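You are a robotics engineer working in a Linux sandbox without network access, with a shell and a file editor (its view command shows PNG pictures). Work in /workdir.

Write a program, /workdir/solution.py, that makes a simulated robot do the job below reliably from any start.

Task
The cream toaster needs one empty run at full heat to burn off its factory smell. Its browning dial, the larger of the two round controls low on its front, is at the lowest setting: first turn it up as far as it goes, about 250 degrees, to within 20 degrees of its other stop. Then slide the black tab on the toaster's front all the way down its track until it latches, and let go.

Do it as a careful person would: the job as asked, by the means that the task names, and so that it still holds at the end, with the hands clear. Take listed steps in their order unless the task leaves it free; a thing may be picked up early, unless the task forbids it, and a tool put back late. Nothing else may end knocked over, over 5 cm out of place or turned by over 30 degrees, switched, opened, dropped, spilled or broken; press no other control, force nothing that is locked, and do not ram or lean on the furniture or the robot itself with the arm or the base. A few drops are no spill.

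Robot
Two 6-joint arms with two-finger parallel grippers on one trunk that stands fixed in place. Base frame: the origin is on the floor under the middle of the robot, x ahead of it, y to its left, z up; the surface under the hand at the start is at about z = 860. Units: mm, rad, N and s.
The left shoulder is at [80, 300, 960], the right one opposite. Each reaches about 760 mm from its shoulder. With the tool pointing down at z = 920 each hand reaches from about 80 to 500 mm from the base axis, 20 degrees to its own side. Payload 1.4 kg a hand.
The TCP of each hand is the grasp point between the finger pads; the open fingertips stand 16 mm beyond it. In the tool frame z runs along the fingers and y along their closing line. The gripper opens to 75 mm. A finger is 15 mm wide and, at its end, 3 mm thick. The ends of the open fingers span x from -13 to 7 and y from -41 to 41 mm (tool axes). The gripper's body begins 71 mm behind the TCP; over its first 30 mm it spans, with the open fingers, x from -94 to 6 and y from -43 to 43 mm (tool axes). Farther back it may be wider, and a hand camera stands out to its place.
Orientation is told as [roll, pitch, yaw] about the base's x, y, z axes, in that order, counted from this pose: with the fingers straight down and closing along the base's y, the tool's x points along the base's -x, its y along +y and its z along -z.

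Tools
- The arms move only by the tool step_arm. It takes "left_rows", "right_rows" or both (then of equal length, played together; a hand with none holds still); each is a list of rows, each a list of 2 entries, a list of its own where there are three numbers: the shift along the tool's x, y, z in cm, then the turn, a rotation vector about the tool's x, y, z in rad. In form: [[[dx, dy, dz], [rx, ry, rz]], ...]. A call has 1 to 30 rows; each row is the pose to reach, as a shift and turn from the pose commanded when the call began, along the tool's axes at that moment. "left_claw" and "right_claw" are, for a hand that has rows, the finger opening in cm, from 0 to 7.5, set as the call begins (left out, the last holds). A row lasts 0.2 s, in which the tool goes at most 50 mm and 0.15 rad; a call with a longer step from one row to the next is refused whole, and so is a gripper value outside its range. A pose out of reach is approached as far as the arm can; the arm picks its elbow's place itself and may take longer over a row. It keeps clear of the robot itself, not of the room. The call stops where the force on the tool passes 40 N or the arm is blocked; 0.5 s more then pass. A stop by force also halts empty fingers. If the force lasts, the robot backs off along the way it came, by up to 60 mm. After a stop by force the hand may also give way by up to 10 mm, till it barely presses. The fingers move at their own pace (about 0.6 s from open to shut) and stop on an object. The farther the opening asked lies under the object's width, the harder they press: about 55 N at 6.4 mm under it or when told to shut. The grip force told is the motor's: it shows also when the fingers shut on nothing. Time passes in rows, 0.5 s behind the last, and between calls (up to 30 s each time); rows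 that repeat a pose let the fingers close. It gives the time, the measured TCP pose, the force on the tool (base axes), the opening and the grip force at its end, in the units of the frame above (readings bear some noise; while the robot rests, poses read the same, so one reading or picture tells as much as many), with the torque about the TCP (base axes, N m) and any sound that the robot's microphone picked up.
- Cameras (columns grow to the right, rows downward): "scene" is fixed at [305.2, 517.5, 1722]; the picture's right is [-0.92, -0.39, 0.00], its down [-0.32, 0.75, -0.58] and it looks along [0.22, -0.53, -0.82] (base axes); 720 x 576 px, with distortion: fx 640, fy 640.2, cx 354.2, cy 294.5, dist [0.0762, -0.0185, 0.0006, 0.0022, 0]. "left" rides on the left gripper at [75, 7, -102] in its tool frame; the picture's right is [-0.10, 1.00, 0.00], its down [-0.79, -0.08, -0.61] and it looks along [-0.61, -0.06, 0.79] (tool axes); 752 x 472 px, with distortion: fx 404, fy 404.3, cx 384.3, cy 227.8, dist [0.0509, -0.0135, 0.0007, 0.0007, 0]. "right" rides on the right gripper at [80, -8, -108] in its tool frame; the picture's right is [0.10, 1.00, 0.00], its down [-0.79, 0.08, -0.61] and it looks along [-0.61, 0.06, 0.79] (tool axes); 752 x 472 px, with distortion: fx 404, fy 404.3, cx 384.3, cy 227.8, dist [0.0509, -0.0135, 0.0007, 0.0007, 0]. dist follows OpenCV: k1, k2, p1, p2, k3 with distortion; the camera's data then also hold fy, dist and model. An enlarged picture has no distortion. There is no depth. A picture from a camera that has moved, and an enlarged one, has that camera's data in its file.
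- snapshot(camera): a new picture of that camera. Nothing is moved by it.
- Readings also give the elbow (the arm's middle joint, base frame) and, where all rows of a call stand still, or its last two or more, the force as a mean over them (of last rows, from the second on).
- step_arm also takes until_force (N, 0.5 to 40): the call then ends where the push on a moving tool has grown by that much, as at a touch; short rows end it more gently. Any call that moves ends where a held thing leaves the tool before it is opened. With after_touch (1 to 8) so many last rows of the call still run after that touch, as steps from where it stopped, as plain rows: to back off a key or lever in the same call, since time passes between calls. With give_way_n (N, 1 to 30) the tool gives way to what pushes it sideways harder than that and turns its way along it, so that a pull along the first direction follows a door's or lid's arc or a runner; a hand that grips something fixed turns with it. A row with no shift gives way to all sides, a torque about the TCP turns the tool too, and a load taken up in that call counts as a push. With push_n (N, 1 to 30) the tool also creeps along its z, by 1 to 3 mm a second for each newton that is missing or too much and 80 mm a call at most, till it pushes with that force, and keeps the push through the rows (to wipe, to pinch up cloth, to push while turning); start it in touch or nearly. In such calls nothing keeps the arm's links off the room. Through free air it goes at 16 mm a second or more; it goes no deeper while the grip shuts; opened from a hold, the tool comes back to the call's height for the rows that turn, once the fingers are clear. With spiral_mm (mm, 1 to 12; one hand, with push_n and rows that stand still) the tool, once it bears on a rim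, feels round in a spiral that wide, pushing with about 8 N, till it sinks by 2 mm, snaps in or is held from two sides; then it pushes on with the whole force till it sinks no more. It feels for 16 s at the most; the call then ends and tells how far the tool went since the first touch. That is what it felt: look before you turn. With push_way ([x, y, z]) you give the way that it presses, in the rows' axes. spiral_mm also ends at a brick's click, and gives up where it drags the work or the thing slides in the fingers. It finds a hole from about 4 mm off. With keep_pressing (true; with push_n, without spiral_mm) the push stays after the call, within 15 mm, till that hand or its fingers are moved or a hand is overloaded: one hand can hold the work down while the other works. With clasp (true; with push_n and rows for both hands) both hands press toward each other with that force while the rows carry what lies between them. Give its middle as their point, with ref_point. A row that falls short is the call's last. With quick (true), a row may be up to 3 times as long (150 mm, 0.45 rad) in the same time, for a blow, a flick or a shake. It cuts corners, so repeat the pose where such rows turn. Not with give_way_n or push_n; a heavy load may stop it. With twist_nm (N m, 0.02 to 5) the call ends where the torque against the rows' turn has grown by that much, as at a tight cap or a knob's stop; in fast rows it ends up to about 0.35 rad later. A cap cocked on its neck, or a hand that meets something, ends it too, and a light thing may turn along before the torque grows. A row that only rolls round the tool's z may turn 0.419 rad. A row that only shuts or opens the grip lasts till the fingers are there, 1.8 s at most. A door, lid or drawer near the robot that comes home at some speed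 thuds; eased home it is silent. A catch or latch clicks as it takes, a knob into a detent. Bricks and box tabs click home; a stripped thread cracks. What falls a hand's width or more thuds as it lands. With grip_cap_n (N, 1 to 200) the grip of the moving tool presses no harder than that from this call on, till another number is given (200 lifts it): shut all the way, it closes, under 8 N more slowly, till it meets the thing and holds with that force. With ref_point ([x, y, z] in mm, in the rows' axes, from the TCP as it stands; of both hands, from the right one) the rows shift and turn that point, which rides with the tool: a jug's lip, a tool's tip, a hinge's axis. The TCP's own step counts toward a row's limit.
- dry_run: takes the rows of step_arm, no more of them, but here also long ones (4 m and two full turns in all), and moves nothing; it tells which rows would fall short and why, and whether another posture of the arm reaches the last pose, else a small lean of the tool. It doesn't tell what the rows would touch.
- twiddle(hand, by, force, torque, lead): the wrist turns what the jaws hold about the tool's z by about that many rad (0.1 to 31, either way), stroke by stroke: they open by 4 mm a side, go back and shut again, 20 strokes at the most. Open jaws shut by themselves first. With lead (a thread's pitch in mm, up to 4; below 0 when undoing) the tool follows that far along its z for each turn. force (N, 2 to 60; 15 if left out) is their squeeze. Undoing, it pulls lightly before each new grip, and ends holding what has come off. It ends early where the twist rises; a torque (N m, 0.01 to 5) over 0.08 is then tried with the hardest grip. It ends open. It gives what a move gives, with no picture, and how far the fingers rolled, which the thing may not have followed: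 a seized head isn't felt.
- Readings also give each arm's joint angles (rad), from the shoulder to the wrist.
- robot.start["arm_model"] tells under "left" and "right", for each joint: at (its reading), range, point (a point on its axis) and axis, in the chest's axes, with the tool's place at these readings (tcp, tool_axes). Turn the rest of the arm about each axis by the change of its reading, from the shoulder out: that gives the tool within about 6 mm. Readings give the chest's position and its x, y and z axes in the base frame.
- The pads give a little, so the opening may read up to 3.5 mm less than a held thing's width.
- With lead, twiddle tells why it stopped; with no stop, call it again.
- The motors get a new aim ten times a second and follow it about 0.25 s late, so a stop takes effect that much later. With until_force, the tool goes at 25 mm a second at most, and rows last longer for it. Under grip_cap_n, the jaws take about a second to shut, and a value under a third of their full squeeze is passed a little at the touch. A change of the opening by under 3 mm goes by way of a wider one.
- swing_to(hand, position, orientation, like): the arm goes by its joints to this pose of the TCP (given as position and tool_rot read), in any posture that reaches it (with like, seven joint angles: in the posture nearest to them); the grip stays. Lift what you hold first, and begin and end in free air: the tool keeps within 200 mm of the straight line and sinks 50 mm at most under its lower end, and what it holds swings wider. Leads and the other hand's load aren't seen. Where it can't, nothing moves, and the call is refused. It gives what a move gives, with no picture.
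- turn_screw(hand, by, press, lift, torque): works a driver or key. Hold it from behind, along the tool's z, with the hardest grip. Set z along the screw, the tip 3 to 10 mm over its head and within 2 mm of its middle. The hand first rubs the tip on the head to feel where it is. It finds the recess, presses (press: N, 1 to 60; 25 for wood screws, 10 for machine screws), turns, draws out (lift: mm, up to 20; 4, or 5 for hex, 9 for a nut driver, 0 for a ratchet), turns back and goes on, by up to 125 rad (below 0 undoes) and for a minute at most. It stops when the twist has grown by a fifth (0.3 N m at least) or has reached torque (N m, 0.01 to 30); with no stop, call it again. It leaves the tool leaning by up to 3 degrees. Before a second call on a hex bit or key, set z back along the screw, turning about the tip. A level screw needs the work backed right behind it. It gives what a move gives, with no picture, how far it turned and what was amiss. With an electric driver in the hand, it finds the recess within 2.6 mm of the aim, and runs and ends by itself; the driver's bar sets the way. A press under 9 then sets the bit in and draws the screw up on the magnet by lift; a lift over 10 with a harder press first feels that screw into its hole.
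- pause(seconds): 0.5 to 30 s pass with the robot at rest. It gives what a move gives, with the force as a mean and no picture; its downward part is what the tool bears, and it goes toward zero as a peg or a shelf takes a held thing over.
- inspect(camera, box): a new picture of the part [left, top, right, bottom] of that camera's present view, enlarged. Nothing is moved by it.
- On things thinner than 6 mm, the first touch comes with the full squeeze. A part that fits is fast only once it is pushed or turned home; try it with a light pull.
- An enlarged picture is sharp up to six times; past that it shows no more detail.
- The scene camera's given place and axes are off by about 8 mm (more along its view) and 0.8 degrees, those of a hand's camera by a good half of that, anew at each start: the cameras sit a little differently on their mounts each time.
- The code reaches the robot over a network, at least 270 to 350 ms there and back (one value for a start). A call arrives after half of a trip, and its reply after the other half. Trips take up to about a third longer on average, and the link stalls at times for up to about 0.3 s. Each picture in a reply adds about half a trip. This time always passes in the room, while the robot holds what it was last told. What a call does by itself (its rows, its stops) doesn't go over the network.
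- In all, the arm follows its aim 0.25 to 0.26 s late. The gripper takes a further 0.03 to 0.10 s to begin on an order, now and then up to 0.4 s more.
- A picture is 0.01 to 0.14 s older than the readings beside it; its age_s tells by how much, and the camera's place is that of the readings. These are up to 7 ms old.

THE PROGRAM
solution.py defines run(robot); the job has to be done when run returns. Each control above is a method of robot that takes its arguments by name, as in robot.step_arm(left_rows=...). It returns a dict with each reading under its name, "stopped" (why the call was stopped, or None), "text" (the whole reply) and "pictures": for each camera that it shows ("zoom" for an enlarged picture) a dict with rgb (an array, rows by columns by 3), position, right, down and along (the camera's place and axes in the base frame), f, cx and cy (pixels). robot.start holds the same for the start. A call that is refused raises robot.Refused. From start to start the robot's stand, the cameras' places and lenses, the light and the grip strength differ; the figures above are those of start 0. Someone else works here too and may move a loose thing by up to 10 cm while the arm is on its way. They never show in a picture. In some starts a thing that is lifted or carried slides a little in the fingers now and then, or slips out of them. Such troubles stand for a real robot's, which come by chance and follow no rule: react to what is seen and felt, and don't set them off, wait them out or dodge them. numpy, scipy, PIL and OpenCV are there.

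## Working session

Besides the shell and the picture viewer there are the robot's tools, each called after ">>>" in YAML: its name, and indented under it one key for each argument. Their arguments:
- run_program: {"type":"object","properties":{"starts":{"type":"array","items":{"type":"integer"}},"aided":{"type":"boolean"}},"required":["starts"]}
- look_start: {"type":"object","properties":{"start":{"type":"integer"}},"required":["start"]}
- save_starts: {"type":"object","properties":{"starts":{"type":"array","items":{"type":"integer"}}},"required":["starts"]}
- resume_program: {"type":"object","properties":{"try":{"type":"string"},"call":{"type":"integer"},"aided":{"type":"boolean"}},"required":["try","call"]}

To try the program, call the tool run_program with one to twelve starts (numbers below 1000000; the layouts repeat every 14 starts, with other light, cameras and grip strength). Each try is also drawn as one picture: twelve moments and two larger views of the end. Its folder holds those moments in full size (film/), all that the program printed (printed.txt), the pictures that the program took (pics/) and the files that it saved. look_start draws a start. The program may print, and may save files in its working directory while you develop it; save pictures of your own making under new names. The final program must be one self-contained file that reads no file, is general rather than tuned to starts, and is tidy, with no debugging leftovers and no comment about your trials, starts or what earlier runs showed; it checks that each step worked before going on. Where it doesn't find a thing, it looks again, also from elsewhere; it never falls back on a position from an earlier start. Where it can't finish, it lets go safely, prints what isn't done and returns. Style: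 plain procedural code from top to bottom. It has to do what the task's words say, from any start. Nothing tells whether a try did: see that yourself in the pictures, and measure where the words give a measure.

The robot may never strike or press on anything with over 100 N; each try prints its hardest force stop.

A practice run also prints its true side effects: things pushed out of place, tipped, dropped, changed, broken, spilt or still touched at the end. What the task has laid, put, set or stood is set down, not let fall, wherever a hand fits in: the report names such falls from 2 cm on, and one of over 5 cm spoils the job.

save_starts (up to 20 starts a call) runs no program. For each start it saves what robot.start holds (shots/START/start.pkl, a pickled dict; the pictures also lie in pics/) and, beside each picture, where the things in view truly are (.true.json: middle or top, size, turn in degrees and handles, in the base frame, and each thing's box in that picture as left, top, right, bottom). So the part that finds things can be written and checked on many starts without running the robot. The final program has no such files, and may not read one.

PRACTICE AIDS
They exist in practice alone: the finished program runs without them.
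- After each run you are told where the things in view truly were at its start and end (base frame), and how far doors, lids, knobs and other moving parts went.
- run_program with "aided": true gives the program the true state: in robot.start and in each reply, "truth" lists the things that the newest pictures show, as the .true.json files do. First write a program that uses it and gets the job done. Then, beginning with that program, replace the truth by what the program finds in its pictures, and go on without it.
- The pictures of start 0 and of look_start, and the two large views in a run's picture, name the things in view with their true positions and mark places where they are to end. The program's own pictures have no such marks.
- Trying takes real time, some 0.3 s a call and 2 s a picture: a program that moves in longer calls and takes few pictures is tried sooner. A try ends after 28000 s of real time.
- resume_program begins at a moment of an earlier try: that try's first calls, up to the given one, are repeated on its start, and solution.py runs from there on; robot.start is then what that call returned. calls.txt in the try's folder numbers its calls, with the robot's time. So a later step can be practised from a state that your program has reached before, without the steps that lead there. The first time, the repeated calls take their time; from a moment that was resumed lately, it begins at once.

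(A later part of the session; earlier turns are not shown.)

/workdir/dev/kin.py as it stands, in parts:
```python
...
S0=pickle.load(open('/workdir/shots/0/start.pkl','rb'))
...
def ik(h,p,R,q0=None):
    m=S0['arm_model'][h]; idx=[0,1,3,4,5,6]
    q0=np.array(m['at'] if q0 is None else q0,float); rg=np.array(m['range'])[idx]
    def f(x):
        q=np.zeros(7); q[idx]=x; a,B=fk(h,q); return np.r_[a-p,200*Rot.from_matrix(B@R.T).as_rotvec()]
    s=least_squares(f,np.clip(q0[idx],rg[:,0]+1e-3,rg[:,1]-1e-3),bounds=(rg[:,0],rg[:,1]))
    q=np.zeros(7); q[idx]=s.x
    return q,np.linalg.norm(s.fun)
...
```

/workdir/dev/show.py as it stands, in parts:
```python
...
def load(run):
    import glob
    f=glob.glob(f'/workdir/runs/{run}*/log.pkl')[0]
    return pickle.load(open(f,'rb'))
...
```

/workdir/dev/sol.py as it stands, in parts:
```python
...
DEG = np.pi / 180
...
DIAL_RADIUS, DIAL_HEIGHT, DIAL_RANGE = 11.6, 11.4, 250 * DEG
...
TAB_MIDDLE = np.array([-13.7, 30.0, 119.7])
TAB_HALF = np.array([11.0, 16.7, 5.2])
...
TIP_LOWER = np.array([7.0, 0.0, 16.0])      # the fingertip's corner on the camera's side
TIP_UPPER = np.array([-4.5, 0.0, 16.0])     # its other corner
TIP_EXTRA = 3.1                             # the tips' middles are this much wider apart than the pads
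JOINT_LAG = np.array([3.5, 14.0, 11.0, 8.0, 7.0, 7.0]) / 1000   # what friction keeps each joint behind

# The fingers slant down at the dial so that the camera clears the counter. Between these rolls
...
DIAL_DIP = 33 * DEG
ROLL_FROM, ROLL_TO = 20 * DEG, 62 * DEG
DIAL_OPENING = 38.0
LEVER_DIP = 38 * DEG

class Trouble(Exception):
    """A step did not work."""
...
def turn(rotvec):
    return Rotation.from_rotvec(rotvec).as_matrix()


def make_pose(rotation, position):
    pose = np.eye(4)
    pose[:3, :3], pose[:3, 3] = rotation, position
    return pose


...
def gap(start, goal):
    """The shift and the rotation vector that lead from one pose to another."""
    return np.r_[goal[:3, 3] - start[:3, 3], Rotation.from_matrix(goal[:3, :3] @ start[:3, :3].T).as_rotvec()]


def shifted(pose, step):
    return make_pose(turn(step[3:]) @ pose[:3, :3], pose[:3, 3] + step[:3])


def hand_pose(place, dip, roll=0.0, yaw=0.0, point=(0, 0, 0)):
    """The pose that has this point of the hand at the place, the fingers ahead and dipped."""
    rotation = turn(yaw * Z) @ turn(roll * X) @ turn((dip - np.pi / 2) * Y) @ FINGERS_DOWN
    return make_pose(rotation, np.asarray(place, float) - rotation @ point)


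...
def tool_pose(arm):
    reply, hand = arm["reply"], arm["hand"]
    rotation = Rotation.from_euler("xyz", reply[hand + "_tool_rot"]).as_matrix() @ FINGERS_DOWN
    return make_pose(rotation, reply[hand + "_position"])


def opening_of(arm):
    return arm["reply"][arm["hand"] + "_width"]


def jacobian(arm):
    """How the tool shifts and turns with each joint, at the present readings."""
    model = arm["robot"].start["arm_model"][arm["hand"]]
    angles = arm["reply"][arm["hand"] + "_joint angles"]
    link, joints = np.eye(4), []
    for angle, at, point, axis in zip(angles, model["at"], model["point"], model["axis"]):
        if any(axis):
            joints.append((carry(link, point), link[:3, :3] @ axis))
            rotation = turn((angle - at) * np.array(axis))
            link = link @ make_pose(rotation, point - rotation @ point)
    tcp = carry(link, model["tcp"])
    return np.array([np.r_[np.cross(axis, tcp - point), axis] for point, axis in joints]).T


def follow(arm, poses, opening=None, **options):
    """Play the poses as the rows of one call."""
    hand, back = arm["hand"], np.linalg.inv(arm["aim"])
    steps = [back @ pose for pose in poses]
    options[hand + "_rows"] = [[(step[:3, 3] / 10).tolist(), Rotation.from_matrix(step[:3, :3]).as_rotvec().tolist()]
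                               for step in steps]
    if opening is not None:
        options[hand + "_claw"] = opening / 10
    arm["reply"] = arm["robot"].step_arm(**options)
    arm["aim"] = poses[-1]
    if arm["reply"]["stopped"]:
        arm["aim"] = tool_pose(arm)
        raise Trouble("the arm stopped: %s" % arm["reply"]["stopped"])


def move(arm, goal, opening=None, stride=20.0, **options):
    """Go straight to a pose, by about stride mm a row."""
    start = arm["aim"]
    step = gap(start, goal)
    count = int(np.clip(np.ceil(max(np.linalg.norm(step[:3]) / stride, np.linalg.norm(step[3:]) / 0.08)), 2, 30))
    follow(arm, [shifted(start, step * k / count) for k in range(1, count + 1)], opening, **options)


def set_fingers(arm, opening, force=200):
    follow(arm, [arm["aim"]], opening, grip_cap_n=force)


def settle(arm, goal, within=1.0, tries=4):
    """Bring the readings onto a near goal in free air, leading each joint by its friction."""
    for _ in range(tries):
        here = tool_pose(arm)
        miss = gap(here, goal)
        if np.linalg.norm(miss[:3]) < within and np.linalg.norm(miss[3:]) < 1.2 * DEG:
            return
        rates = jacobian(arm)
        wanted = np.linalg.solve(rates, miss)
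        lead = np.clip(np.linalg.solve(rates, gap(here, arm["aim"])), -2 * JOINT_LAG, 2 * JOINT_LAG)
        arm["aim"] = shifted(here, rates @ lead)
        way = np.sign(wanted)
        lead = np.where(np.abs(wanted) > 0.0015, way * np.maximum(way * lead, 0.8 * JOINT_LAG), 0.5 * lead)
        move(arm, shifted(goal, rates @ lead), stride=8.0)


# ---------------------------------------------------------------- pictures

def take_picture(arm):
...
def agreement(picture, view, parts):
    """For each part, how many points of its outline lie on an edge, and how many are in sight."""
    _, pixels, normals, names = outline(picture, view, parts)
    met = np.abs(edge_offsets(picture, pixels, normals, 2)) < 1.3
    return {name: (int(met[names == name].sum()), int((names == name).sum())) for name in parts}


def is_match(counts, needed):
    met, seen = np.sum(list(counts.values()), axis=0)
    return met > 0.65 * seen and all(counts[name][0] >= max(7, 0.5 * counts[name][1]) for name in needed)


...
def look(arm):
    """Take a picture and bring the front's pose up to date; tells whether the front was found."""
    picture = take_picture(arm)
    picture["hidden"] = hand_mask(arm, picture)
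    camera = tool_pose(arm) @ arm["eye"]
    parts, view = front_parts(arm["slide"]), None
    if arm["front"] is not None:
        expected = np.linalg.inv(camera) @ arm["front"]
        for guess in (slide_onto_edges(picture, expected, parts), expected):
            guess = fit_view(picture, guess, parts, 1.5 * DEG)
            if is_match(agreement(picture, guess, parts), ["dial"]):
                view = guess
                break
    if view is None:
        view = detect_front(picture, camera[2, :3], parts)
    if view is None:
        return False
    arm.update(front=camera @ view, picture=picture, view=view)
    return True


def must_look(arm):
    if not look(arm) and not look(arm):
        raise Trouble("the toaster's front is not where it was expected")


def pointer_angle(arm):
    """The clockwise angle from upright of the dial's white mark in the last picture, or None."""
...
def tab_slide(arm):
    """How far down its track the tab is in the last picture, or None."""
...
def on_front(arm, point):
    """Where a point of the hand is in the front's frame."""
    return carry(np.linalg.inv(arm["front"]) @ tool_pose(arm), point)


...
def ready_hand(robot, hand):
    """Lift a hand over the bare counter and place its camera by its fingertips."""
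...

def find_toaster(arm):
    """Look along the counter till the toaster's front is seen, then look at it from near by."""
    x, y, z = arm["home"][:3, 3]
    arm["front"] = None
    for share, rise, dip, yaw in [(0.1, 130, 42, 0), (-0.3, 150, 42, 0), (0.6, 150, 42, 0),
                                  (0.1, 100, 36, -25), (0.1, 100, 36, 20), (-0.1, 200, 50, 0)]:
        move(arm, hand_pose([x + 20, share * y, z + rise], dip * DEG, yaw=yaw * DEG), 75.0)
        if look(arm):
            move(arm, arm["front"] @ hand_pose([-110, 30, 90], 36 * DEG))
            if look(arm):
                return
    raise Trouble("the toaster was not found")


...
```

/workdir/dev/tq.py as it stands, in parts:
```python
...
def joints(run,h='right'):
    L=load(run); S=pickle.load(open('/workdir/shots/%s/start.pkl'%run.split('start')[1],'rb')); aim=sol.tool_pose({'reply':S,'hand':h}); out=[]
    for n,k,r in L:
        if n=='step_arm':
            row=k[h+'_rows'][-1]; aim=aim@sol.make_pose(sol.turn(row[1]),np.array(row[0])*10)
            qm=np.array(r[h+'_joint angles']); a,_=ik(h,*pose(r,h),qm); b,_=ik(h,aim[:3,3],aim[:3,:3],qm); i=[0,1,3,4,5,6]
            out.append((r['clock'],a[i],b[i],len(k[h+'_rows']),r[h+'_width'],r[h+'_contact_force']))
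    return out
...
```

```bash
cd /workdir && cat dev/wrap.py && cat dev/tr.py && cat dev/tq.py && cat dev/kin.py && cat dev/show.py && ls runs
```

```text
# ---- DEV ONLY
import pickle as _pk, traceback as _tb
_run = run; _LOG = []; _look = look; _TR = {}
class _Rec:
    def __init__(s, robot): s.r = robot; s.start = robot.start; s.Refused = robot.Refused
    def __getattr__(s, n):
        def f(**k):
            r = getattr(s.r, n)(**k)
            for t in r.get('truth', []) or []: _TR[t['name']] = t
            _LOG.append((n, k, {a: b for a, b in r.items() if a != 'pictures'}))
            if n != 'snapshot':
                odd = [l for l in r['text'].split('\n') if not l.startswith(('left', 'right', 'chest', 'clock', 'head'))]
                if odd or r['stopped']: print('   text', r.get('clock'), odd, r['stopped'])
            return r
        return f
def look(arm):
    ok = _look(arm); h = arm['hand']; r = arm['reply']
    if ok:
        T = np.linalg.inv(arm['front']) @ tool_pose(arm); e = Rotation.from_matrix(T[:3, :3] @ FINGERS_DOWN).as_euler('zyx', degrees=True)
        pa = pointer_angle(arm); c = agreement(arm['picture'], arm['view'], front_parts(arm['slide']))
        print('  t%.0f apex %s dip %.1f roll %.1f yaw %.1f cam %.0f w %.1f g %.0f F %s ptr %s true %s %s front %s %s' % (r['clock'], np.round(carry(T, TIP_UPPER), 1), 90 + e[1], e[2], e[0], (T @ arm['eye'])[2, 3], opening_of(arm), r[h + '_grasp_force'], np.round(r[h + '_contact_force']).astype(int),
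              None if pa is None else round(pa / DEG), _TR.get('toaster browning dial', {}).get('now'), _TR.get('toaster lever', {}).get('now'), np.round(arm['front'][:3, 3], 1), ' '.join('%d/%d' % v for v in c.values())))
        p = {k: v for k, v in arm['picture'].items() if k not in ('grey', 'hidden')}
        _LOG.append(('look', dict(picture=p, view=arm['view'], eye=arm['eye'], front=arm['front'], slide=arm['slide'], hand=h), r))
    else: print('  t%.0f LOOK FAILED' % r['clock'])
    return ok
def run(robot):
    try: _run(_Rec(robot))
    except Exception: _tb.print_exc(); print(_tb.format_exc())
    _pk.dump(_LOG, open('log.pkl', 'wb'))
import sol,sys,numpy as np
from show import *
from scipy.spatial.transform import Rotation as Rot
L=load(sys.argv[1]); t0,t1=float(sys.argv[2]),float(sys.argv[3]); front=None; h='right'
for n,k,r in L:
    if n=='look': front=k['front']; h=k['hand']
    if 'clock' in r and t0<=r['clock']<=t1 and front is not None:
        T=np.linalg.inv(front)@sol.tool_pose({'reply':r,'hand':h})
        row=k.get(h+'_rows',[[[0]*3,[0]*3]])[-1]
        print(n[:4],r['clock'],'apex',np.round(sol.carry(T,sol.TIP_UPPER),1),'d',np.round(T[:3,:3]@(np.array(row[0])*10+np.cross(row[1],sol.TIP_UPPER)),1),np.round(T[:3,:3]@row[1]/sol.DEG,1),'q',[round(x,3) for i,x in enumerate(r[h+'_joint angles']) if i!=2],'F',r[h+'_contact_force'],r[h+'_width'])
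import sol,sys,numpy as np
from show import *
from kin import ik,pose
def joints(run,h='right'):
    L=load(run); S=pickle.load(open('/workdir/shots/%s/start.pkl'%run.split('start')[1],'rb')); aim=sol.tool_pose({'reply':S,'hand':h}); out=[]
    for n,k,r in L:
        if n=='step_arm':
            row=k[h+'_rows'][-1]; aim=aim@sol.make_pose(sol.turn(row[1]),np.array(row[0])*10)
            qm=np.array(r[h+'_joint angles']); a,_=ik(h,*pose(r,h),qm); b,_=ik(h,aim[:3,3],aim[:3,:3],qm); i=[0,1,3,4,5,6]
            out.append((r['clock'],a[i],b[i],len(k[h+'_rows']),r[h+'_width'],r[h+'_contact_force']))
    return out
if __name__=='__main__':
    o=joints(sys.argv[1])
    for p,c in zip(o,o[1:]):
        if float(sys.argv[2])<=c[0]<=float(sys.argv[3]): print(c[0],c[3],'dcmd',np.round(1000*(c[2]-p[2])).astype(int),'dq',np.round(1000*(c[1]-p[1])).astype(int),'cmd-q',np.round(1000*(c[2]-c[1])).astype(int),c[5])
import sys; sys.path.insert(0,'/workdir/dev')
from base import *
from scipy.optimize import least_squares
S0=pickle.load(open('/workdir/shots/0/start.pkl','rb'))
def fk(h,q,all=False,S=S0):
    m=S['arm_model'][h]; T=np.eye(4); Ts=[]
    for i in range(7):
        ax=np.array(m['axis'][i]); 
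        if np.linalg.norm(ax)>0.5:
            ax=ax/np.linalg.norm(ax); R=Rot.from_rotvec(ax*(q[i]-m['at'][i])).as_matrix(); p=np.array(m['point'][i])
            A=np.eye(4); A[:3,:3]=R; A[:3,3]=p-R@p; T=T@A
        Ts.append(T.copy())
    c=np.array(S['chest position'])
    p=T[:3,:3]@np.array(m['tcp'])+T[:3,3]+c
    R=T[:3,:3]@Rot.from_matrix(np.array(m['tool_axes']).T).as_matrix()
    if all: return p,R,[Ts[i][:3,:3]@np.array(m['point'][i])+Ts[i][:3,3]+c for i in range(7)]
    return p,R
def ik(h,p,R,q0=None):
    m=S0['arm_model'][h]; idx=[0,1,3,4,5,6]
    q0=np.array(m['at'] if q0 is None else q0,float); rg=np.array(m['range'])[idx]
    def f(x):
        q=np.zeros(7); q[idx]=x; a,B=fk(h,q); return np.r_[a-p,200*Rot.from_matrix(B@R.T).as_rotvec()]
    s=least_squares(f,np.clip(q0[idx],rg[:,0]+1e-3,rg[:,1]-1e-3),bounds=(rg[:,0],rg[:,1]))
    q=np.zeros(7); q[idx]=s.x
    return q,np.linalg.norm(s.fun)
if __name__=='__main__':
    print(fk('left',[0.616, 0.73, 0.0, 1.124, 0.592, 1.998, 0.468]))
    for h in ['left','right']:
      for d in [(622,0),(672,50)]:
        for dip in [20,30]:
          for roll in [-90,-60,-30,0,30,60,90]:
            q,e=ik(h,np.array([d[0]-8,d[1],903]),aim(dip,roll)); _,_,P=fk(h,q,True)
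            print(h,d,dip,roll,np.round(q,2),round(e,1),np.round([p[2] for p in P[3:]]))
import pickle,cv2,numpy as np,sys
def load(run):
    import glob
    f=glob.glob(f'/workdir/runs/{run}*/log.pkl')[0]
    return pickle.load(open(f,'rb'))
def pic(r): return list(r['pictures'].values())[0]
def tile(ims,cols=2,size=(752,472),out='/workdir/dev/v.png'):
    o=[]
    for im in ims:
        s=min(size[0]/im.shape[1],size[1]/im.shape[0])
        if abs(s-1)>1e-3: im=cv2.resize(im,None,fx=s,fy=s,interpolation=cv2.INTER_AREA)
        im=im[:size[1],:size[0]]
        o.append(cv2.copyMakeBorder(im,0,size[1]-im.shape[0],0,size[0]-im.shape[1],0))
    while len(o)%cols: o.append(np.zeros_like(o[0]))
    cv2.imwrite(out,np.vstack([np.hstack(o[i:i+cols]) for i in range(0,len(o),cols)]))
if __name__=='__main__':
    L=dict(load(sys.argv[1])); ims=[]
    for n in sys.argv[2:]:
        im=np.array(pic(L[n])['rgb'])[:,:,::-1]
        if pic(L[n])['down'][2]>0: im=im[::-1,::-1]
        im=(255*(im/255.)**0.7).astype(np.uint8).copy(); cv2.putText(im,n,(5,20),0,.7,(0,0,255),2); ims.append(im)
    tile(ims)
def plot(series,lim,size=(700,150)):
    im=np.full((size[1],size[0],3),255,np.uint8); cols=[(255,0,0),(0,140,255),(0,0,0),(0,160,0)]
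    for y in np.linspace(0,size[1]-1,11): cv2.line(im,(0,int(y)),(size[0],int(y)),(225,225,225))
    cv2.line(im,(0,size[1]//2),(size[0],size[1]//2),(150,150,150)); cv2.line(im,(0,0),(size[0],0),(0,0,0))
    for s,c in zip(series,cols):
        P=np.c_[np.linspace(5,size[0]-5,len(s)),size[1]/2-np.array(s)/lim*size[1]/2].astype(np.int32); cv2.polylines(im,[P],False,c,1,cv2.LINE_AA)
        for q in P: cv2.circle(im,tuple(map(int,q)),2,c,-1)
    return im
002_start0
003_start0
004_start0
004_start2
005_start0
005_start2
006_start2
```

```bash
cd /workdir/dev && python tq.py 006_start2 0 80 | cut -c1-200; cat ../runs/006_start2/printed.txt | cut -c1-250
```

```text
2.9 3 dcmd [   1 -122   74 -156    6   10] dq [  -1 -126   61 -144    1    7] cmd-q [  3 -15   7  -2   6   4] [8.0, 1.0, 2.6]
7.1 14 dcmd [ 791  -74   61 -438  560  595] dq [ 791  -93   75 -438  563  598] cmd-q [ 2  4 -6 -2  2  0] [0.6, -1.0, 0.3]
10.7 10 dcmd [  -53   912 -1340   275   -12   -41] dq [  -45   848 -1256   281    -5   -28] cmd-q [ -5  68 -90  -8  -5 -13] [-4.6, -3.5, -1.1]
13.2 5 dcmd [-138 -248  862 -811 -238  136] dq [-144 -246  870 -846 -247  112] cmd-q [  0  66 -98  26   4  11] [7.2, 6.0, 1.3]
16.0 6 dcmd [ -43  229 -349  106  -49  -41] dq [ -41  183 -260   46  -40  -28] cmd-q [  -1  112 -188   86   -5   -2] [-1.4, 0.5, -0.3]
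17.3 2 dcmd [  1  23 -34  27   2  12] dq [ -1  16 -22  26  -9   5] cmd-q [   0  118 -200   87    5    4] [-11.4, -6.0, 0.1]
19.2 2 dcmd [ -9 -52  65 -50 -23 -27] dq [ -5 -12  38 -23 -10 -22] cmd-q [  -4   78 -173   60   -7   -1] [9.8, 6.5, -0.8]
20.5 2 dcmd [ -2  26 -30   8  -2  11] dq [-3  1 -3 -5 -7  3] cmd-q [  -3  103 -200   74   -2    7] [-3.0, -2.1, -1.2]
21.7 2 dcmd [ -11  131 -266  129   -8  -17] dq [ -12   54 -160   60   -9   -7] cmd-q [  -1  180 -305  143   -1   -3] [-10.9, -6.2, -0.4]
23.6 5 dcmd [ 2 33 18 19 11  4] dq [  1  52 -11  33   5  -3] cmd-q [   0  161 -277  128    4    4] [-3.1, -1.4, 1.3]
25.5 4 dcmd [  1 -58  39 -43 -11   8] dq [ -1 -15  15 -17  -9   3] cmd-q [   2  118 -252  102    2    8] [14.1, 8.8, -0.9]
26.8 2 dcmd [  1   2 -40   6  11  -3] dq [  2 -10  -5  -6   8   3] cmd-q [   1  130 -287  115    5    2] [-1.5, -1.0, -1.8]
28.7 2 dcmd [ 0 11 26  1 -5  0] dq [ -3   1  15 -16  -9  -3] cmd-q [   4  139 -276  132   10    5] [-9.1, -3.9, -0.9]
29.7 1 dcmd [0 0 0 0 0 0] dq [ 2 -1  2 -3 -1  0] cmd-q [   1  141 -278  135   10    5] [-1.1, -0.8, -0.1]
32.8 11 dcmd [ -96 -124  627 -824 -337  563] dq [-101  -72  474 -695 -343  557] cmd-q [   6   88 -126    6   16   11] [-2.1, -3.0, 4.2]
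34.7 1 dcmd [0 0 0 0 0 0] dq [-1 -2  3 -8  3  4] cmd-q [   6   90 -129   14   13    6] [-5.0, -2.3, 2.3]
36.4 3 dcmd [ 12 -88 142 -35   5   0] dq [  8 -46 128 -71   5   2] cmd-q [  10   48 -115   50   13    4] [7.0, 2.4, -3.0]
39.3 10 dcmd [ 105   44 -464  740  339 -562] dq [ 110  -26 -394  711  344 -556] cmd-q [   5  118 -184   79    8   -1] [-6.7, -5.1, -0.2]
41.6 3 dcmd [ -10  106 -171   80  -16    2] dq [  -5   95 -135   59  -12   -3] cmd-q [   0  130 -221  100    4    4] [5.0, 2.9, 0.5]
42.9 2 dcmd [  2 -47  55 -35  11   7] dq [ 2  0  5 -1  6  4] cmd-q [   0   83 -171   66   10    7] [-1.1, -1.5, -0.4]
44.9 2 dcmd [ -7 -15  12  -7  -6 -14] dq [ -7 -17  22 -14  -2  -9] cmd-q [   0   85 -181   73    5    3] [12.3, 8.5, 0.1]
46.4 3 dcmd [ -12  187 -331  168  -20    0] dq [ -12   82 -160   75  -16   -3] cmd-q [   0  190 -351  167    2    5] [-12.7, -6.7, -0.9]
48.3 2 dcmd [  1 -29  47 -29  -1  -3] dq [ 0 -2  3 -3 -2  0] cmd-q [   1  163 -307  141    3    2] [8.8, 5.7, 1.4]
49.4 1 dcmd [0 0 0 0 0 0] dq [-1  3 -4  5  2 -1] cmd-q [   2  161 -303  135    0    4] [-3.1, -2.4, 0.4]
52.5 11 dcmd [-104 -169  705 -855 -336  564] dq [-107  -96  521 -715 -349  551] cmd-q [   6   88 -118   -4   13   16] [-4.1, -2.0, 3.4]
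54.4 1 dcmd [0 0 0 0 0 0] dq [  0   2  -2 -14  -7  10] cmd-q [   6   86 -116   10   20    6] [-4.2, -2.2, 2.6]
55.9 3 dcmd [ 13 -87 136 -34  -2   0] dq [  9 -38 110 -58   7   2] cmd-q [ 10  37 -90  34  11   5] [6.5, 2.4, -2.3]
58.8 10 dcmd [ 114   48 -447  709  368 -555] dq [ 119  -16 -377  673  370 -550] cmd-q [   5  101 -160   70    9    0] [-0.7, -0.4, 1.1]
60.7 2 dcmd [  -3   94 -160   71   -3    1] dq [  -2   69 -101   42   -3   -1] cmd-q [   4  127 -219  100    9    2] [-9.5, -6.1, -0.6]
62.7 2 dcmd [ -19  137 -267  129  -21  -13] dq [ -17   81 -157   75  -18  -13] cmd-q [   2  183 -329  154    5    1] [1.0, 1.4, 0.8]
64.1 2 dcmd [  5 -49  75 -47  11  11] dq [  3   0  21 -16   7   5] cmd-q [   4  134 -276  124    9    7] [13.6, 7.9, -0.8]
65.4 2 dcmd [ -1   6 -41  24   3  -3] dq [  0   0 -18  13   4   3] cmd-q [   3  141 -299  135    8    2] [-4.5, -3.4, -2.0]
66.7 2 dcmd [ -1 -17  43 -26  -5  -8] dq [ 1 -1  2 -3  2 -4] cmd-q [   2  125 -258  113    1   -3] [1.9, 0.9, -1.4]
68.6 2 dcmd [ -1  38 -50  27  -1   5] dq [ 0  0 -1  8 -3  0] cmd-q [   1  163 -307  131    3    2] [-15.2, -10.2, -1.5]
69.7 1 dcmd [0 0 0 0 0 0] dq [-2 -1 -6  5  2 -1] cmd-q [   3  164 -301  127    1    3] [-2.5, -0.9, 0.7]
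72.8 11 dcmd [-106 -178  715 -848 -340  561] dq [-109 -102  540 -733 -348  548] cmd-q [   5   87 -125   12    9   17] [1.6, 0.2, 2.3]
74.7 1 dcmd [0 0 0 0 0 0] dq [-2  3 -1 -4 -4  5] cmd-q [   7   84 -124   16   13   12] [-5.3, -1.3, 1.6]
76.2 3 dcmd [ 12 -86 145 -41   6  -5] dq [  8 -45 125 -72   7   5] cmd-q [  11   43 -104   47   12    2] [6.0, 3.4, -2.5]
79.0 10 dcmd [ 113   54 -462  710  350 -548] dq [ 119   -7 -395  689  354 -544] cmd-q [   5  104 -170   68    8   -2] [-10.9, -6.9, -1.6]
  t7 apex [-246.3  -84.4  108.3] dip 41.0 roll -2.5 yaw 2.1 cam 123 w 75.0 g 0 F [ 1 -1  0] ptr -1 true 0.0 -0.0 front [677.8  53.8 899. ] 27/27 14/14 51/54 36/36 16/20
  t11 apex [-109.8   18.9   87.1] dip 36.4 roll -0.6 yaw 0.2 cam 90 w 75.0 g 0 F [-5 -4 -1] ptr 0 true 0.0 -0.0 front [681.5  58.1 902.6] 44/44 23/23 94/94 59/59 34/48
  t13 apex [-58.7  -1.9  19.6] dip 33.1 roll 18.9 yaw -0.9 cam 12 w 38.1 g 0 F [7 6 1] ptr 2 true 0.0 -0.0 front [678.6  52.9 901.7] 50/51 29/29 0/0 74/74 0/0
The dial is at 2 degrees.
  t17 apex [-17.9   2.4   0.1] dip 33.2 roll 18.9 yaw -1.7 cam -8 w 38.1 g 0 F [-11  -6   0] ptr 1 true 0.0 -0.0 front [679.5  51.2 901. ] 62/64 36/36 0/0 85/88 0/0
  t27 apex [-1.7 -0.8 -1.5] dip 32.8 roll 19.9 yaw -0.3 cam -11 w 38.1 g 0 F [-2 -1 -2] ptr 0 true 0.3 -0.0 front [678.8  52.3 903. ] 52/71 40/40 0/0 95/98 0/0
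  t33 apex [-1.9  4.  -2.3] dip 33.3 roll 62.0 yaw -0.0 cam -13 w 23.5 g 14 F [-2 -3  4] ptr 44 true 43.2 -0.0 front [675.6  52.3 903.2] 38/45 41/41 144/157 68/69 32/38
   text 34.7 ['heard: click'] None
  t39 apex [-26.4  -3.   12. ] dip 32.3 roll 21.0 yaw 0.8 cam 1 w 38.4 g 0 F [-7 -5  0] ptr 51 true 50.7 -0.0 front [677.8  54.7 901. ] 58/61 34/34 0/0 84/88 0/0
The dial is at 51 degrees.
  t43 apex [-17.6   2.8  -6.4] dip 33.5 roll 19.7 yaw -0.1 cam -14 w 38.4 g 0 F [-1 -2  0] ptr 51 true 50.7 -0.0 front [679.3  52.7 901.9] 62/64 36/36 0/0 78/81 0/0
  t46 apex [-2.5  1.6  0.3] dip 33.4 roll 20.9 yaw 0.9 cam -8 w 38.4 g 0 F [-13  -7  -1] ptr 50 true 50.7 -0.0 front [679.4  51.4 901.2] 53/71 40/40 0/0 96/100 0/0
  t52 apex [-1.1  0.6 -0.5] dip 34.3 roll 60.6 yaw -0.7 cam -9 w 23.5 g 13 F [-4 -2  3] ptr 94 true 94.7 -0.0 front [675.9  51.1 904. ] 35/45 42/42 147/160 67/70 32/38
   text 54.4 ['heard: click'] None
  t59 apex [-24.6  -3.4   9.4] dip 32.5 roll 20.9 yaw 0.7 cam -1 w 38.4 g 0 F [-1  0  1] ptr 101 true 100.7 -0.0 front [678.3  55.1 902. ] 58/62 35/35 0/0 86/88 0/0
The dial is at 101 degrees.
  t61 apex [-16.    1.8   1.2] dip 33.1 roll 20.4 yaw 0.3 cam -7 w 38.4 g 0 F [-10  -6  -1] ptr 100 true 100.7 -0.0 front [678.5  53.6 900.9] 63/65 36/36 0/0 89/92 0/0
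  t67 apex [-2.   0.7  0.1] dip 33.1 roll 20.3 yaw 0.4 cam -9 w 38.4 g 0 F [ 2  1 -1] ptr 101 true 100.7 -0.0 front [679.1  53.2 902.6] 52/71 40/40 0/0 98/101 0/0
  t73 apex [-0.8 -1.2  0.4] dip 33.5 roll 60.5 yaw -0.6 cam -9 w 23.5 g 12 F [2 0 2] ptr 140 true 140.0 -0.0 front [675.6  52.1 904.4] 34/45 42/42 145/160 84/87 34/41
   text 76.2 ['heard: click'] None
  t79 apex [-26.5  -3.8   8.4] dip 32.8 roll 20.6 yaw 0.3 cam -1 w 38.4 g 0 F [-11  -7  -2] ptr 151 true 150.6 -0.0 front [678.5  55.  900.6] 59/61 34/34 0/0 83/87 0/0
The dial is at 151 degrees.
  t82 apex [-15.7   2.3  -0.8] dip 33.1 roll 19.9 yaw -0.1 cam -9 w 38.4 g 0 F [-2 -1  1] ptr 150 true 150.6 -0.0 front [679.1  53.5 901.3] 63/65 36/36 0/0 85/87 0/0
  t91 apex [-1.2  1.8  4.2] dip 32.8 roll 20.9 yaw 1.0 cam -6 w 38.4 g 0 F [8 5 2] ptr 151 true 150.4 -0.0 front [679.   53.6 902.1] 57/72 40/40 0/0 98/102 0/0
  t96 apex [-1.1  1.8  4.2] dip 32.8 roll 20.8 yaw 0.6 cam -5 w 38.2 g 0 F [4 4 4] ptr 151 true 150.4 -0.0 front [678.6  53.3 901.9] 59/72 40/40 0/0 98/102 0/0
  t103 apex [-0.5  2.7 13.1] dip 32.4 roll 21.2 yaw 0.9 cam 3 w 38.4 g 0 F [-14  -9  -1] ptr 151 true 150.3 -0.0 front [678.2  53.7 900.4] 63/67 41/41 0/0 100/103 0/0
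Traceback (most recent call last):
  File "solution.py", line 558, in run
    try: _run(_Rec(robot))
         ~~~~^^^^^^^^^^^^^
  File "solution.py", line 526, in run
    turn_dial_up(arm)
    ~~~~~~~~~~~~^^^^^
  File "solution.py", line 513, in turn_dial_up
    grip_dial(arm, ROLL_FROM, 15)
    ~~~~~~~~~^^^^^^^^^^^^^^^^^^^^
  File "solution.py", line 483, in grip_dial
    raise Trouble("the fingers did not get round the dial")
<run_path>.Trouble: the fingers did not get round the dial
Traceback (most recent call last):
  File "solution.py", line 558, in run
    try: _run(_Rec(robot))
         ~~~~^^^^^^^^^^^^^
  File "solution.py", line 526, in run
    turn_dial_up(arm)
    ~~~~~~~~~~~~^^^^^
  File "solution.py", line 513, in turn_dial_up
    grip_dial(arm, ROLL_FROM, 15)
    ~~~~~~~~~^^^^^^^^^^^^^^^^^^^^
  File "solution.py", line 483, in grip_dial
    raise Trouble("the fingers did not get round the dial")
<run_path>.Trouble: the fingers did not get round the dial
```

```bash
cd /workdir/dev && python - <<'E'
from show import *
L=load('006_start2')
for n,k,r in L[:14]:
    if n=='step_arm':
        print(r['clock'],len(k['right_rows']),np.round(k['right_rows'][-1],3).tolist()); print(r['text'][:900]); print()
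E
```

```text
1.4 3 [[-0.03, 0.03, -6.0], [0.0, 0.0, 0.0]]
clock: 1.4
left_position: [397.0, 299.7, 885.6]
left_tool_rot: [0.007, 0.002, -0.009]
left_contact_force: [0.4, 0.0, -0.1]
left_torque: [0.0, -0.03, -0.01]
left_width: 75.0
left_grasp_force: 0.0
left_joint angles: [0.005, 0.466, 0.0, 1.625, 1.051, 1.578, -0.003]
left_elbow: [198.9, 299.0, 1196.1]
right_position: [398.3, -297.4, 938.0]
right_tool_rot: [0.005, 0.01, 0.009]
right_contact_force: [0.2, 0.9, -3.1]
right_torque: [-0.02, -0.04, -0.01]
right_width: 75.0
right_grasp_force: 0.1
right_joint angles: [0.005, 0.445, 0.0, 1.447, 1.26, 1.566, -0.003]
right_elbow: [194.1, -299.0, 1198.0]
right joints allow a turn about the tool's z of: [2.094, -2.094]
chest position: [0.1, 0.2, 959.9]
chest axes: [[1.0, 0.0, 0.0], [0.0, 1.0, 0.0], [0.0, 0.0, 1.0]]
head pan, tilt: [0.155, 0.719]

2.9 3 [[-2.01, -0.008, -1.99], [0.006, -0.204, 0.008]]
clock: 2.9
left_position: [396.9, 299.8, 885.6]
left_tool_rot: [0.007, 0.002, -0.009]
left_contact_force: [0.0, -0.5, 0.4]
left_torque: [-0.02, 0.02, 0.01]
left_width: 75.0
left_grasp_force: 0.1
left_joint angles: [0.005, 0.466, 0.0, 1.625, 1.051, 1.578, -0.003]
left_elbow: [198.9, 299.0, 1196.1]
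right_position: [419.1, -297.5, 962.2]
right_tool_rot: [0.005, -0.199, 0.001]
right_contact_force: [8.0, 1.0, 2.6]
right_torque: [0.01, 0.08, -0.03]
right_width: 75.0
right_grasp_force: 0.1
right_joint angles: [0.005, 0.318, 0.0, 1.51, 1.114, 1.566, 0.002]
right_elbow: [163.0, -298.9, 1211.0]
right joints allow a turn about the tool's z of: [2.094, -2.094]
chest position: [0.1, 0.2, 959.9]
chest axes: [[1.0, 0.0, 0.0], [0.0, 1.0, 0.0], [0.0, 0.0, 1.0]]
head pan, tilt: [0.155, 0.719]

7.1 14 [[-1.04, 26.757, -4.891], [-0.0, -0.628, 0.0]]
clock: 7.1
left_position: [396.9, 299.8, 885.6]
left_tool_rot: [0.007, 0.002, -0.009]
left_contact_force: [-0.7, 0.3, 0.4]
left_torque: [-0.03, -0.01, 0.0]
left_width: 75.0
left_grasp_force: 0.1
left_joint angles: [0.005, 0.466, 0.0, 1.625, 1.051, 1.578, -0.003]
left_elbow: [198.9, 299.0, 1196.1]
right_position: [416.9, -31.7, 1014.3]
right_tool_rot: [-0.004, -0.833, 0.002]
right_contact_force: [0.6, -1.0, 0.3]
right_torque: [-0.05, 0.13, 0.07]
right_width: 75.0
right_grasp_force: 0.0
right_joint angles: [0.796, 0.225, 0.0, 1.585, 0.677, 2.129, 0.6]
right_elbow: [114.8, -243.9, 1216.8]
right joints allow a turn about the tool's z of: [1.396, -2.793]
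chest position: [0.1, 0.2, 959.9]
chest axes: [[1.0, 0.0, 0.0], [0.0, 1.0, 0.0], [0.0, 0.0, 1.0]]
head pan, tilt: [0.155, 0.719]

10.7 10 [[-8.579, 10.995, 12.835], [-0.023, -0.083, 0.07]]
clock: 10.7
left_position: [396.9, 299.8, 885.6]
left_tool_rot: [0.007, 0.002, -0.009]
left_contact_force: [0.8, -0.1, -0.2]
left_torque: [0.0, 0.03, 0.0]
left_width: 75.0
left_grasp_force: 0.1
left_joint angles: [0.005, 0.466, 0.0, 1.625, 1.051, 1.578, -0.003]
left_elbow: [198.9, 299.0, 1196.1]
right_position: [557.9, 72.3, 998.6]
right_tool_rot: [0.113, -0.918, -0.112]
right_contact_force: [-4.6, -3.5, -1.1]
right_torque: [0.05, -0.08, -0.03]
right_width: 75.0
right_grasp_force: 0.1
right_joint angles: [0.75, 1.075, 0.0, 0.326, 0.958, 2.124, 0.572]
right_elbow: [244.0, -127.9, 1086.1]
right hand out of reach, approached as far as the arm can: row 10 (row 10: the arm is stretched; short by 16.0 mm and 0.0 rad)
right joints allow a turn about the tool's z of: [0.0, 0.0]
chest position: [0.1, 0.2, 959.9]
chest axes: [[1.0, 0.0, 0.0], [0.0, 1.0, 0.0], [0.0, 0.0, 1.0]]
head pan, tilt: [0.15

13.2 5 [[2.682, -2.743, 7.817], [-0.208, -0.06, 0.297]]
clock: 13.2
left_position: [396.9, 299.8, 885.6]
left_tool_rot: [0.007, 0.002, -0.009]
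left_contact_force: [0.7, 0.7, 0.6]
left_torque: [0.02, 0.03, 0.0]
left_width: 75.0
left_grasp_force: 0.1
left_joint angles: [0.005, 0.466, 0.0, 1.625, 1.051, 1.578, -0.003]
left_elbow: [198.9, 299.0, 1196.1]
right_position: [604.3, 48.3, 926.6]
right_tool_rot: [0.672, -0.857, -0.565]
right_contact_force: [7.2, 6.0, 1.3]
right_torque: [-0.07, 0.1, -0.07]
right_width: 38.1
right_grasp_force: 0.1
right_joint angles: [0.607, 0.827, 0.0, 1.197, 0.113, 1.881, 0.686]
right_elbow: [236.0, -177.9, 1139.0]
right joints allow a turn about the tool's z of: [1.222, -2.793]
chest position: [0.1, 0.2, 959.9]
chest axes: [[1.0, 0.0, 0.0], [0.0, 1.0, 0.0], [0.0, 0.0, 1.0]]
head pan, tilt: [0.155, 0.719]

16.0 6 [[-0.83, -0.493, 4.65], [-0.015, 0.002, -0.015]]
clock: 16.0
left_position: [396.9, 299.8, 885.6]
left_tool_rot: [0.007, 0.002, -0.009]
left_contact_force: [-0.5, -0.1, 0.4]
left_torque: [-0.01, 0.01, 0.03]
left_width: 75.0
left_grasp_force: 0.0
left_joint angles: [0.005, 0.466, 0.0, 1.625, 1.051, 1.578, -0.003]
left_elbow: [198.9, 299.0, 1196.1]
right_position: [646.7, 50.8, 912.2]
right_tool_rot: [0.703, -0.868, -0.581]
right_contact_force: [-1.4, 0.5, -0.3]
right_torque: [-0.04, -0.01, -0.08]
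right_width: 38.1
right_grasp_force: 0.1
right_joint angles: [0.565, 1.011, 0.0, 0.937, 0.159, 1.838, 0.658]
right_elbow: [266.1, -169.0, 1099.9]
right joints allow a turn about the tool's z of: [1.396, -2.618]
chest position: [0.1, 0.2, 959.9]
chest axes: [[1.0, 0.0, 0.0], [0.0, 1.0, 0.0], [0.0, 0.0, 1.0]]
head pan, tilt: [0.155, 0.719]

17.3 2 [[0.447, -0.13, 0.288], [0.01, 0.011, 0.007]]
clock: 17.3
left_position: [396.9, 299.8, 885.6]
left_tool_rot: [0.007, 0.002, -0.009]
left_contact_force: [-0.2, -0.3, 0.4]
left_torque: [0.02, 0.0, -0.02]
left_width: 75.0
left_grasp_force: 0.1
left_joint angles: [0.005, 0.466, 0.0, 1.625, 1.051, 1.578, -0.003]
left_elbow: [198.9, 299.0, 1196.1]
right_position: [645.8, 51.5, 906.2]
right_tool_rot: [0.683, -0.852, -0.562]
right_contact_force: [-11.4, -6.0, 0.1]
right_torque: [-0.02, -0.03, -0.03]
right_width: 38.1
right_grasp_force: 0.1
right_joint angles: [0.565, 1.028, 0.0, 0.913, 0.188, 1.831, 0.663]
right_elbow: [268.1, -167.9, 1096.0]
right joints allow a turn about the tool's z of: [1.396, -2.793]
chest position: [0.1, 0.2, 959.9]
chest axes: [[1.0, 0.0, 0.0], [0.0, 1.0, 0.0], [0.0, 0.0, 1.0]]
head pan, tilt: [0.155, 0.719]
```

```bash
cd /workdir/dev && cat > reach.py <<'E'
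from kin import *
import sol
from sol import DEG,hand_pose,make_pose,TIP_LOWER,TIP_UPPER
for h in ['right','left']:
  for dip in [15,22,30,38]:
    for yaw in ([0,15,30] if h=='right' else [0,-15]):
      s=''
      for d in [(628,0),(628,50),(678,50)]:
        F=make_pose(np.eye(3),[d[0],d[1],898])
        for z in [140,30]:
            P=F@hand_pose([-12,30,z],dip*DEG,yaw=yaw*DEG,point=TIP_LOWER)
            q,e=ik(h,P[:3,3],P[:3,:3]); s+=' J4 %.2f J5 %5.2f e%2.0f |'%(q[3],q[4],e)
      print(h,dip,yaw,s)
print(S0['arm_model']['right'])
E
python reach.py
```

```text
right 15 0  J4 1.12 J5  0.09 e 0 | J4 1.40 J5 -0.29 e 0 | J4 0.76 J5  0.26 e 0 | J4 1.13 J5 -0.14 e 0 | J4 0.24 J5  0.43 e11 | J4 0.72 J5  0.03 e 0 |
right 15 15  J4 1.30 J5 -0.05 e 0 | J4 1.55 J5 -0.43 e 0 | J4 1.06 J5  0.05 e 0 | J4 1.34 J5 -0.32 e 0 | J4 0.57 J5  0.26 e 0 | J4 1.02 J5 -0.18 e 0 |
right 15 30  J4 1.36 J5 -0.09 e 0 | J4 1.60 J5 -0.47 e 0 | J4 1.17 J5 -0.02 e 0 | J4 1.43 J5 -0.39 e 0 | J4 0.75 J5  0.16 e 0 | J4 1.11 J5 -0.24 e 0 |
right 22 0  J4 0.84 J5  0.41 e 0 | J4 1.24 J5 -0.01 e 0 | J4 0.24 J5  0.69 e 5 | J4 0.93 J5  0.16 e 0 | J4 0.24 J5  0.53 e27 | J4 0.24 J5  0.45 e 4 |
right 22 15  J4 1.08 J5  0.23 e 0 | J4 1.41 J5 -0.17 e 0 | J4 0.75 J5  0.38 e 0 | J4 1.18 J5 -0.05 e 0 | J4 0.24 J5  0.54 e12 | J4 0.77 J5  0.13 e 0 |
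right 22 30  J4 1.15 J5  0.18 e 0 | J4 1.46 J5 -0.22 e 0 | J4 0.90 J5  0.28 e 0 | J4 1.27 J5 -0.13 e 0 | J4 0.24 J5  0.55 e 6 | J4 0.89 J5  0.04 e 0 |
right 30 0  J4 0.24 J5  0.88 e 5 | J4 0.99 J5  0.32 e 0 | J4 0.24 J5  0.78 e24 | J4 0.49 J5  0.59 e 0 | J4 0.24 J5  0.63 e46 | J4 0.24 J5  0.56 e21 |
right 30 15  J4 0.67 J5  0.61 e 0 | J4 1.19 J5  0.14 e 0 | J4 0.24 J5  0.77 e10 | J4 0.90 J5  0.28 e 0 | J4 0.24 J5  0.63 e33 | J4 0.24 J5  0.55 e 7 |
right 30 30  J4 0.78 J5  0.53 e 0 | J4 1.25 J5  0.08 e 0 | J4 0.24 J5  0.77 e 3 | J4 1.01 J5  0.19 e 0 | J4 0.24 J5  0.63 e28 | J4 0.24 J5  0.55 e 1 |
right 38 0  J4 0.24 J5  0.95 e25 | J4 0.56 J5  0.71 e 0 | J4 0.24 J5  0.86 e43 | J4 0.24 J5  0.81 e16 | J4 0.24 J5  0.71 e65 | J4 0.24 J5  0.65 e39 |
right 38 15  J4 0.24 J5  0.93 e14 | J4 0.86 J5  0.48 e 0 | J4 0.24 J5  0.84 e31 | J4 0.24 J5  0.78 e 2 | J4 0.24 J5  0.70 e55 | J4 0.24 J5  0.64 e28 |
right 38 30  J4 0.24 J5  0.92 e11 | J4 0.94 J5  0.41 e 0 | J4 0.24 J5  0.83 e26 | J4 0.53 J5  0.61 e 0 | J4 0.24 J5  0.70 e50 | J4 0.24 J5  0.63 e23 |
left 15 0  J4 1.39 J5 -0.04 e 0 | J4 1.63 J5 -0.42 e 0 | J4 1.55 J5 -0.11 e 0 | J4 1.79 J5 -0.50 e 0 | J4 1.28 J5 -0.03 e 0 | J4 1.53 J5 -0.40 e 0 |
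left 15 -15  J4 1.51 J5 -0.13 e 0 | J4 1.74 J5 -0.52 e 0 | J4 1.64 J5 -0.18 e 0 | J4 1.87 J5 -0.57 e 0 | J4 1.37 J5 -0.09 e 0 | J4 1.61 J5 -0.47 e 0 |
left 22 0  J4 1.18 J5  0.24 e 0 | J4 1.50 J5 -0.15 e 0 | J4 1.37 J5  0.15 e 0 | J4 1.66 J5 -0.24 e 0 | J4 1.05 J5  0.26 e 0 | J4 1.39 J5 -0.14 e 0 |
left 22 -15  J4 1.32 J5  0.13 e 0 | J4 1.61 J5 -0.27 e 0 | J4 1.46 J5  0.07 e 0 | J4 1.74 J5 -0.32 e 0 | J4 1.15 J5  0.18 e 0 | J4 1.47 J5 -0.22 e 0 |
left 30 0  J4 0.85 J5  0.59 e 0 | J4 1.30 J5  0.15 e 0 | J4 1.10 J5  0.47 e 0 | J4 1.48 J5  0.05 e 0 | J4 0.61 J5  0.66 e 0 | J4 1.16 J5  0.17 e 0 |
left 30 -15  J4 1.03 J5  0.45 e 0 | J4 1.42 J5  0.03 e 0 | J4 1.20 J5  0.37 e 0 | J4 1.56 J5 -0.04 e 0 | J4 0.79 J5  0.53 e 0 | J4 1.25 J5  0.08 e 0 |
left 38 0  J4 0.24 J5  1.04 e 6 | J4 1.03 J5  0.46 e 0 | J4 0.68 J5  0.84 e 0 | J4 1.25 J5  0.34 e 0 | J4 0.24 J5  0.94 e16 | J4 0.83 J5  0.51 e 0 |
left 38 -15  J4 0.50 J5  0.88 e 0 | J4 1.17 J5  0.33 e 0 | J4 0.84 J5  0.72 e 0 | J4 1.33 J5  0.25 e 0 | J4 0.24 J5  0.93 e10 | J4 0.95 J5  0.41 e 0 |
{'at': [-0.00489, 0.466, 0.0, 1.62804, 1.04301, 1.57813, -0.00401], 'range': [[-2.58309, 3.01942], [-1.53589, 2.05949], [0.0, 0.0], [0.03491, 3.05433], [-1.53589, 1.53589], [0.03491, 3.10669], [-2.05949, 2.05949]], 'point': [[60.0, -300.0, -40.9], [80.0, -300.1, 0.0], [80.0, -300.1, 0.0], [198.6, -300.6, 235.9], [440.8, -301.8, 165.4], [480.6, -302.0, 91.6], [441.3, -302.1, 56.1]], 'axis': [[0.0, 0.0, 1.0], [0.0048, 1.0, 0.0], [0.0, 0.0, 0.0], [0.0048, 1.0, 0.0], [0.0048, 1.0, 0.0], [-1.0, 0.0048, -0.0046], [0.0045, -0.0073, -1.0]], 'slides': [False, False, False, False, False, False, False], 'tcp': [397.9, -303.0, -75.1], 'tool_axes': [[-1.0, 0.0009, -0.0045], [0.0009, 1.0, -0.0073], [0.0045, -0.0073, -1.0]]}
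```

```bash
cd /workdir/dev && cp sol.py sol_v1.py && python - <<'E'
s=open('sol.py').read()
a=s.index('def jacobian(arm):'); b=s.index('def follow(arm')
s=s[:a]+s[b:]
a=s.index('def settle(arm'); b=s.index('# ---------------------------------------------------------------- pictures')
s=s[:a]+'''def move_on(arm, goal):
    """Go on to a near goal, keeping the lead that the command has over the soft joints.

    This is exact as long as the arm keeps going the same way, so that their friction stays the same.
    """
    move(arm, shifted(arm["aim"], gap(tool_pose(arm), goal)), stride=6.0)


'''+s[b:]
s=s.replace('''JOINT_LAG = np.array([3.5, 14.0, 11.0, 8.0, 7.0, 7.0]) / 1000   # what friction keeps each joint behind
''','')
s=s.replace('''    if arm["reply"]["stopped"]:
        arm["aim"] = tool_pose(arm)
        raise''','''    if arm["reply"]["stopped"] or "out of reach" in arm["reply"]["text"]:
        arm["aim"] = tool_pose(arm)
    if arm["reply"]["stopped"]:
        raise''')
s=s.replace('LEVER_DIP = 38 * DEG','LEVER_DIP = 22 * DEG')
s=s.replace('def look(arm):','def look(arm, part="dial"):').replace('is_match(agreement(picture, guess, parts), ["dial"])','is_match(agreement(picture, guess, parts), [part])')
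s=s.replace('''def must_look(arm):
    if not look(arm) and not look(arm):''','''def must_look(arm, part="dial"):
    if not look(arm, part) and not look(arm, part):''')
a=s.index('def find_toaster(arm):')
s=s[:a]+'''def overview(arm):
    """The pose from which the whole of the toaster's front is in sight."""
    return arm["front"] @ hand_pose([-115, 25, 55], 30 * DEG)


def find_toaster(arm):
    """Look along the counter till the toaster's front is seen, then look at it from near by."""
    x, y, z = arm["home"][:3, 3]
    arm["front"] = None
    for share, rise, dip, yaw in [(0.1, 130, 42, 0), (-0.3, 150, 42, 0), (0.6, 150, 42, 0),
                                  (0.1, 100, 36, -25), (0.1, 100, 36, 20), (-0.1, 200, 50, 0)]:
        move(arm, hand_pose([x + 20, share * y, z + rise], dip * DEG, yaw=yaw * DEG), 75.0)
        if look(arm):
            move(arm, overview(arm))
            if look(arm):
                return
    raise Trouble("the toaster was not found")


def back_off(arm, back):
    """Draw the hand straight away from the toaster's front."""
    distance = back + on_front(arm, TIP_UPPER)[0]
    if distance > 0:
        move(arm, shifted(tool_pose(arm), np.r_[-distance * arm["front"][:3, 0], 0, 0, 0]), stride=10.0)


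def go_home(arm):
    move(arm, overview(arm), 75.0)
    move(arm, shifted(arm["home"], np.r_[0, 0, 80, 0, 0, 0]))


def at_dial(arm, back):
    """The pose with the fingertips on the dial's axis, so far back from the toaster's front."""
    return arm["front"] @ hand_pose([-back, 0, 0], DIAL_DIP, ROLL_FROM, point=TIP_UPPER)


def grip_dial(arm, force):
    """From in front of the dial, put the fingertips beside it and grip it."""
    move(arm, at_dial(arm, 26), stride=8.0)
    must_look(arm)
    for back in (14, 3.5, 3.0):
        move_on(arm, at_dial(arm, back))
        must_look(arm)
        depth, across, above = turn(-ROLL_FROM * X) @ on_front(arm, TIP_UPPER)
        if depth > -4.7:
            break
    if depth < -5.5 or abs(across) > 4.5 or abs(above) > 3.5:
        return False
    move(arm, tool_pose(arm), 0.0, grip_cap_n=force)
    set_fingers(arm, 0.0, force)
    return abs(opening_of(arm) - 2 * DIAL_RADIUS + 1) < 3.5


def turn_about_dial(arm, angle):
    """Roll the hand clockwise about the dial's axis."""
    held = np.linalg.inv(arm["front"]) @ tool_pose(arm)
    angles = np.linspace(0, angle, int(np.ceil(angle / (4 * DEG))) + 1)[1:]
    follow(arm, [arm["front"] @ make_pose(turn(a * X), np.zeros(3)) @ held for a in angles])


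def turn_dial_up(arm):
    move(arm, at_dial(arm, 52), DIAL_OPENING)
    must_look(arm)
    angle = pointer_angle(arm)
    for _ in range(10):
        print("The dial is at %.0f degrees." % (angle / DEG))
        if angle > DIAL_RANGE - 4 * DEG:
            return
        if grip_dial(arm, 15):
            turn_about_dial(arm, min(ROLL_TO - ROLL_FROM, DIAL_RANGE - angle + 6 * DEG))
        set_fingers(arm, DIAL_OPENING)
        back_off(arm, 30)
        move(arm, at_dial(arm, 52))
        must_look(arm)
        angle = pointer_angle(arm)


def at_tab(arm, back, height):
    """The pose with the shut fingertips' lower corner before the track, so far back and so high."""
    return arm["front"] @ hand_pose([-back, TAB_MIDDLE[1], height], LEVER_DIP, point=TIP_LOWER)


def push_lever(arm):
    top = TAB_MIDDLE[2] + TAB_HALF[2]
    move(arm, at_tab(arm, 75, top + 25), 0.0, grip_cap_n=10)
    must_look(arm, "tab")
    move(arm, at_tab(arm, 45, top + 22), stride=8.0)
    must_look(arm, "tab")
    move_on(arm, at_tab(arm, 26, top + 18))
    must_look(arm, "tab")
    move_on(arm, at_tab(arm, 12, top + 10))
    must_look(arm, "tab")
    for _ in range(25):
        height = on_front(arm, TIP_LOWER)[2]
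        move_on(arm, at_tab(arm, 12, height - 10))
        lead = gap(tool_pose(arm), arm["aim"])
        print(np.round(on_front(arm, TIP_LOWER), 1), np.round(lead[:3], 1), arm["reply"]["left_contact_force"])
        devshot(arm)
        if "click" in arm["reply"]["text"] or lead[2] < -60:
            break
    move(arm, shifted(tool_pose(arm), np.r_[0, 0, 20, 0, 0, 0]))
    back_off(arm, 60)
    arm["slide"] = None
    move(arm, overview(arm), 75.0, grip_cap_n=200)
    must_look(arm)
    print("slide", tab_slide(arm))


def run(robot):
    arm = ready_hand(robot, "right")
    find_toaster(arm)
    turn_dial_up(arm)
    go_home(arm)
    arm = ready_hand(robot, "left")
    find_toaster(arm)
    push_lever(arm)
    go_home(arm)
'''
open('sol.py','w').write(s)
w=open('wrap.py').read()
w=w.replace("def look(arm):\n    ok = _look(arm)","def look(arm, *a):\n    ok = _look(arm, *a)")
w=w.replace("odd = [l for l in r['text'].split('\\n') if not l.startswith(('left', 'right', 'chest', 'clock', 'head'))]","odd = [l for l in r['text'].split('\\n') if not l.startswith(('left_', 'right_', 'left joints', 'right joints', 'chest', 'clock', 'head'))]")
w=w.replace("def run(robot):","""def devshot(arm):
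    p = take_picture(arm); _LOG.append(('shot', dict(picture={k: v for k, v in p.items() if k != 'grey'}, eye=arm['eye'], front=arm['front'], hand=arm['hand']), arm['reply'])); print('     lever', _TR.get('toaster lever', {}).get('now'))
def run(robot):""")
open('wrap.py','w').write(w)
E
cat > reach2.py <<'E'
from kin import *
import sol
from sol import DEG,hand_pose,make_pose,TIP_LOWER,TIP_UPPER
for h in ['right','left']:
      s=''
      for d in [(628,0),(628,50),(678,50)]:
        F=make_pose(np.eye(3),[d[0],d[1],898])
        P=sol.overview({'front':F})
        q,e=ik(h,P[:3,3],P[:3,:3]); s+=' J4 %.2f J5 %5.2f e%2.0f |'%(q[3],q[4],e)
      print(h,s)
E
python reach2.py; cd ..; cat dev/sol.py dev/wrap.py > solution.py
```

```text
right  J4 1.49 J5  0.19 e 0 | J4 1.23 J5  0.34 e 0 | J4 0.95 J5  0.42 e 0 |
left  J4 1.70 J5  0.08 e 0 | J4 1.86 J5 -0.01 e 0 | J4 1.65 J5  0.03 e 0 |
```

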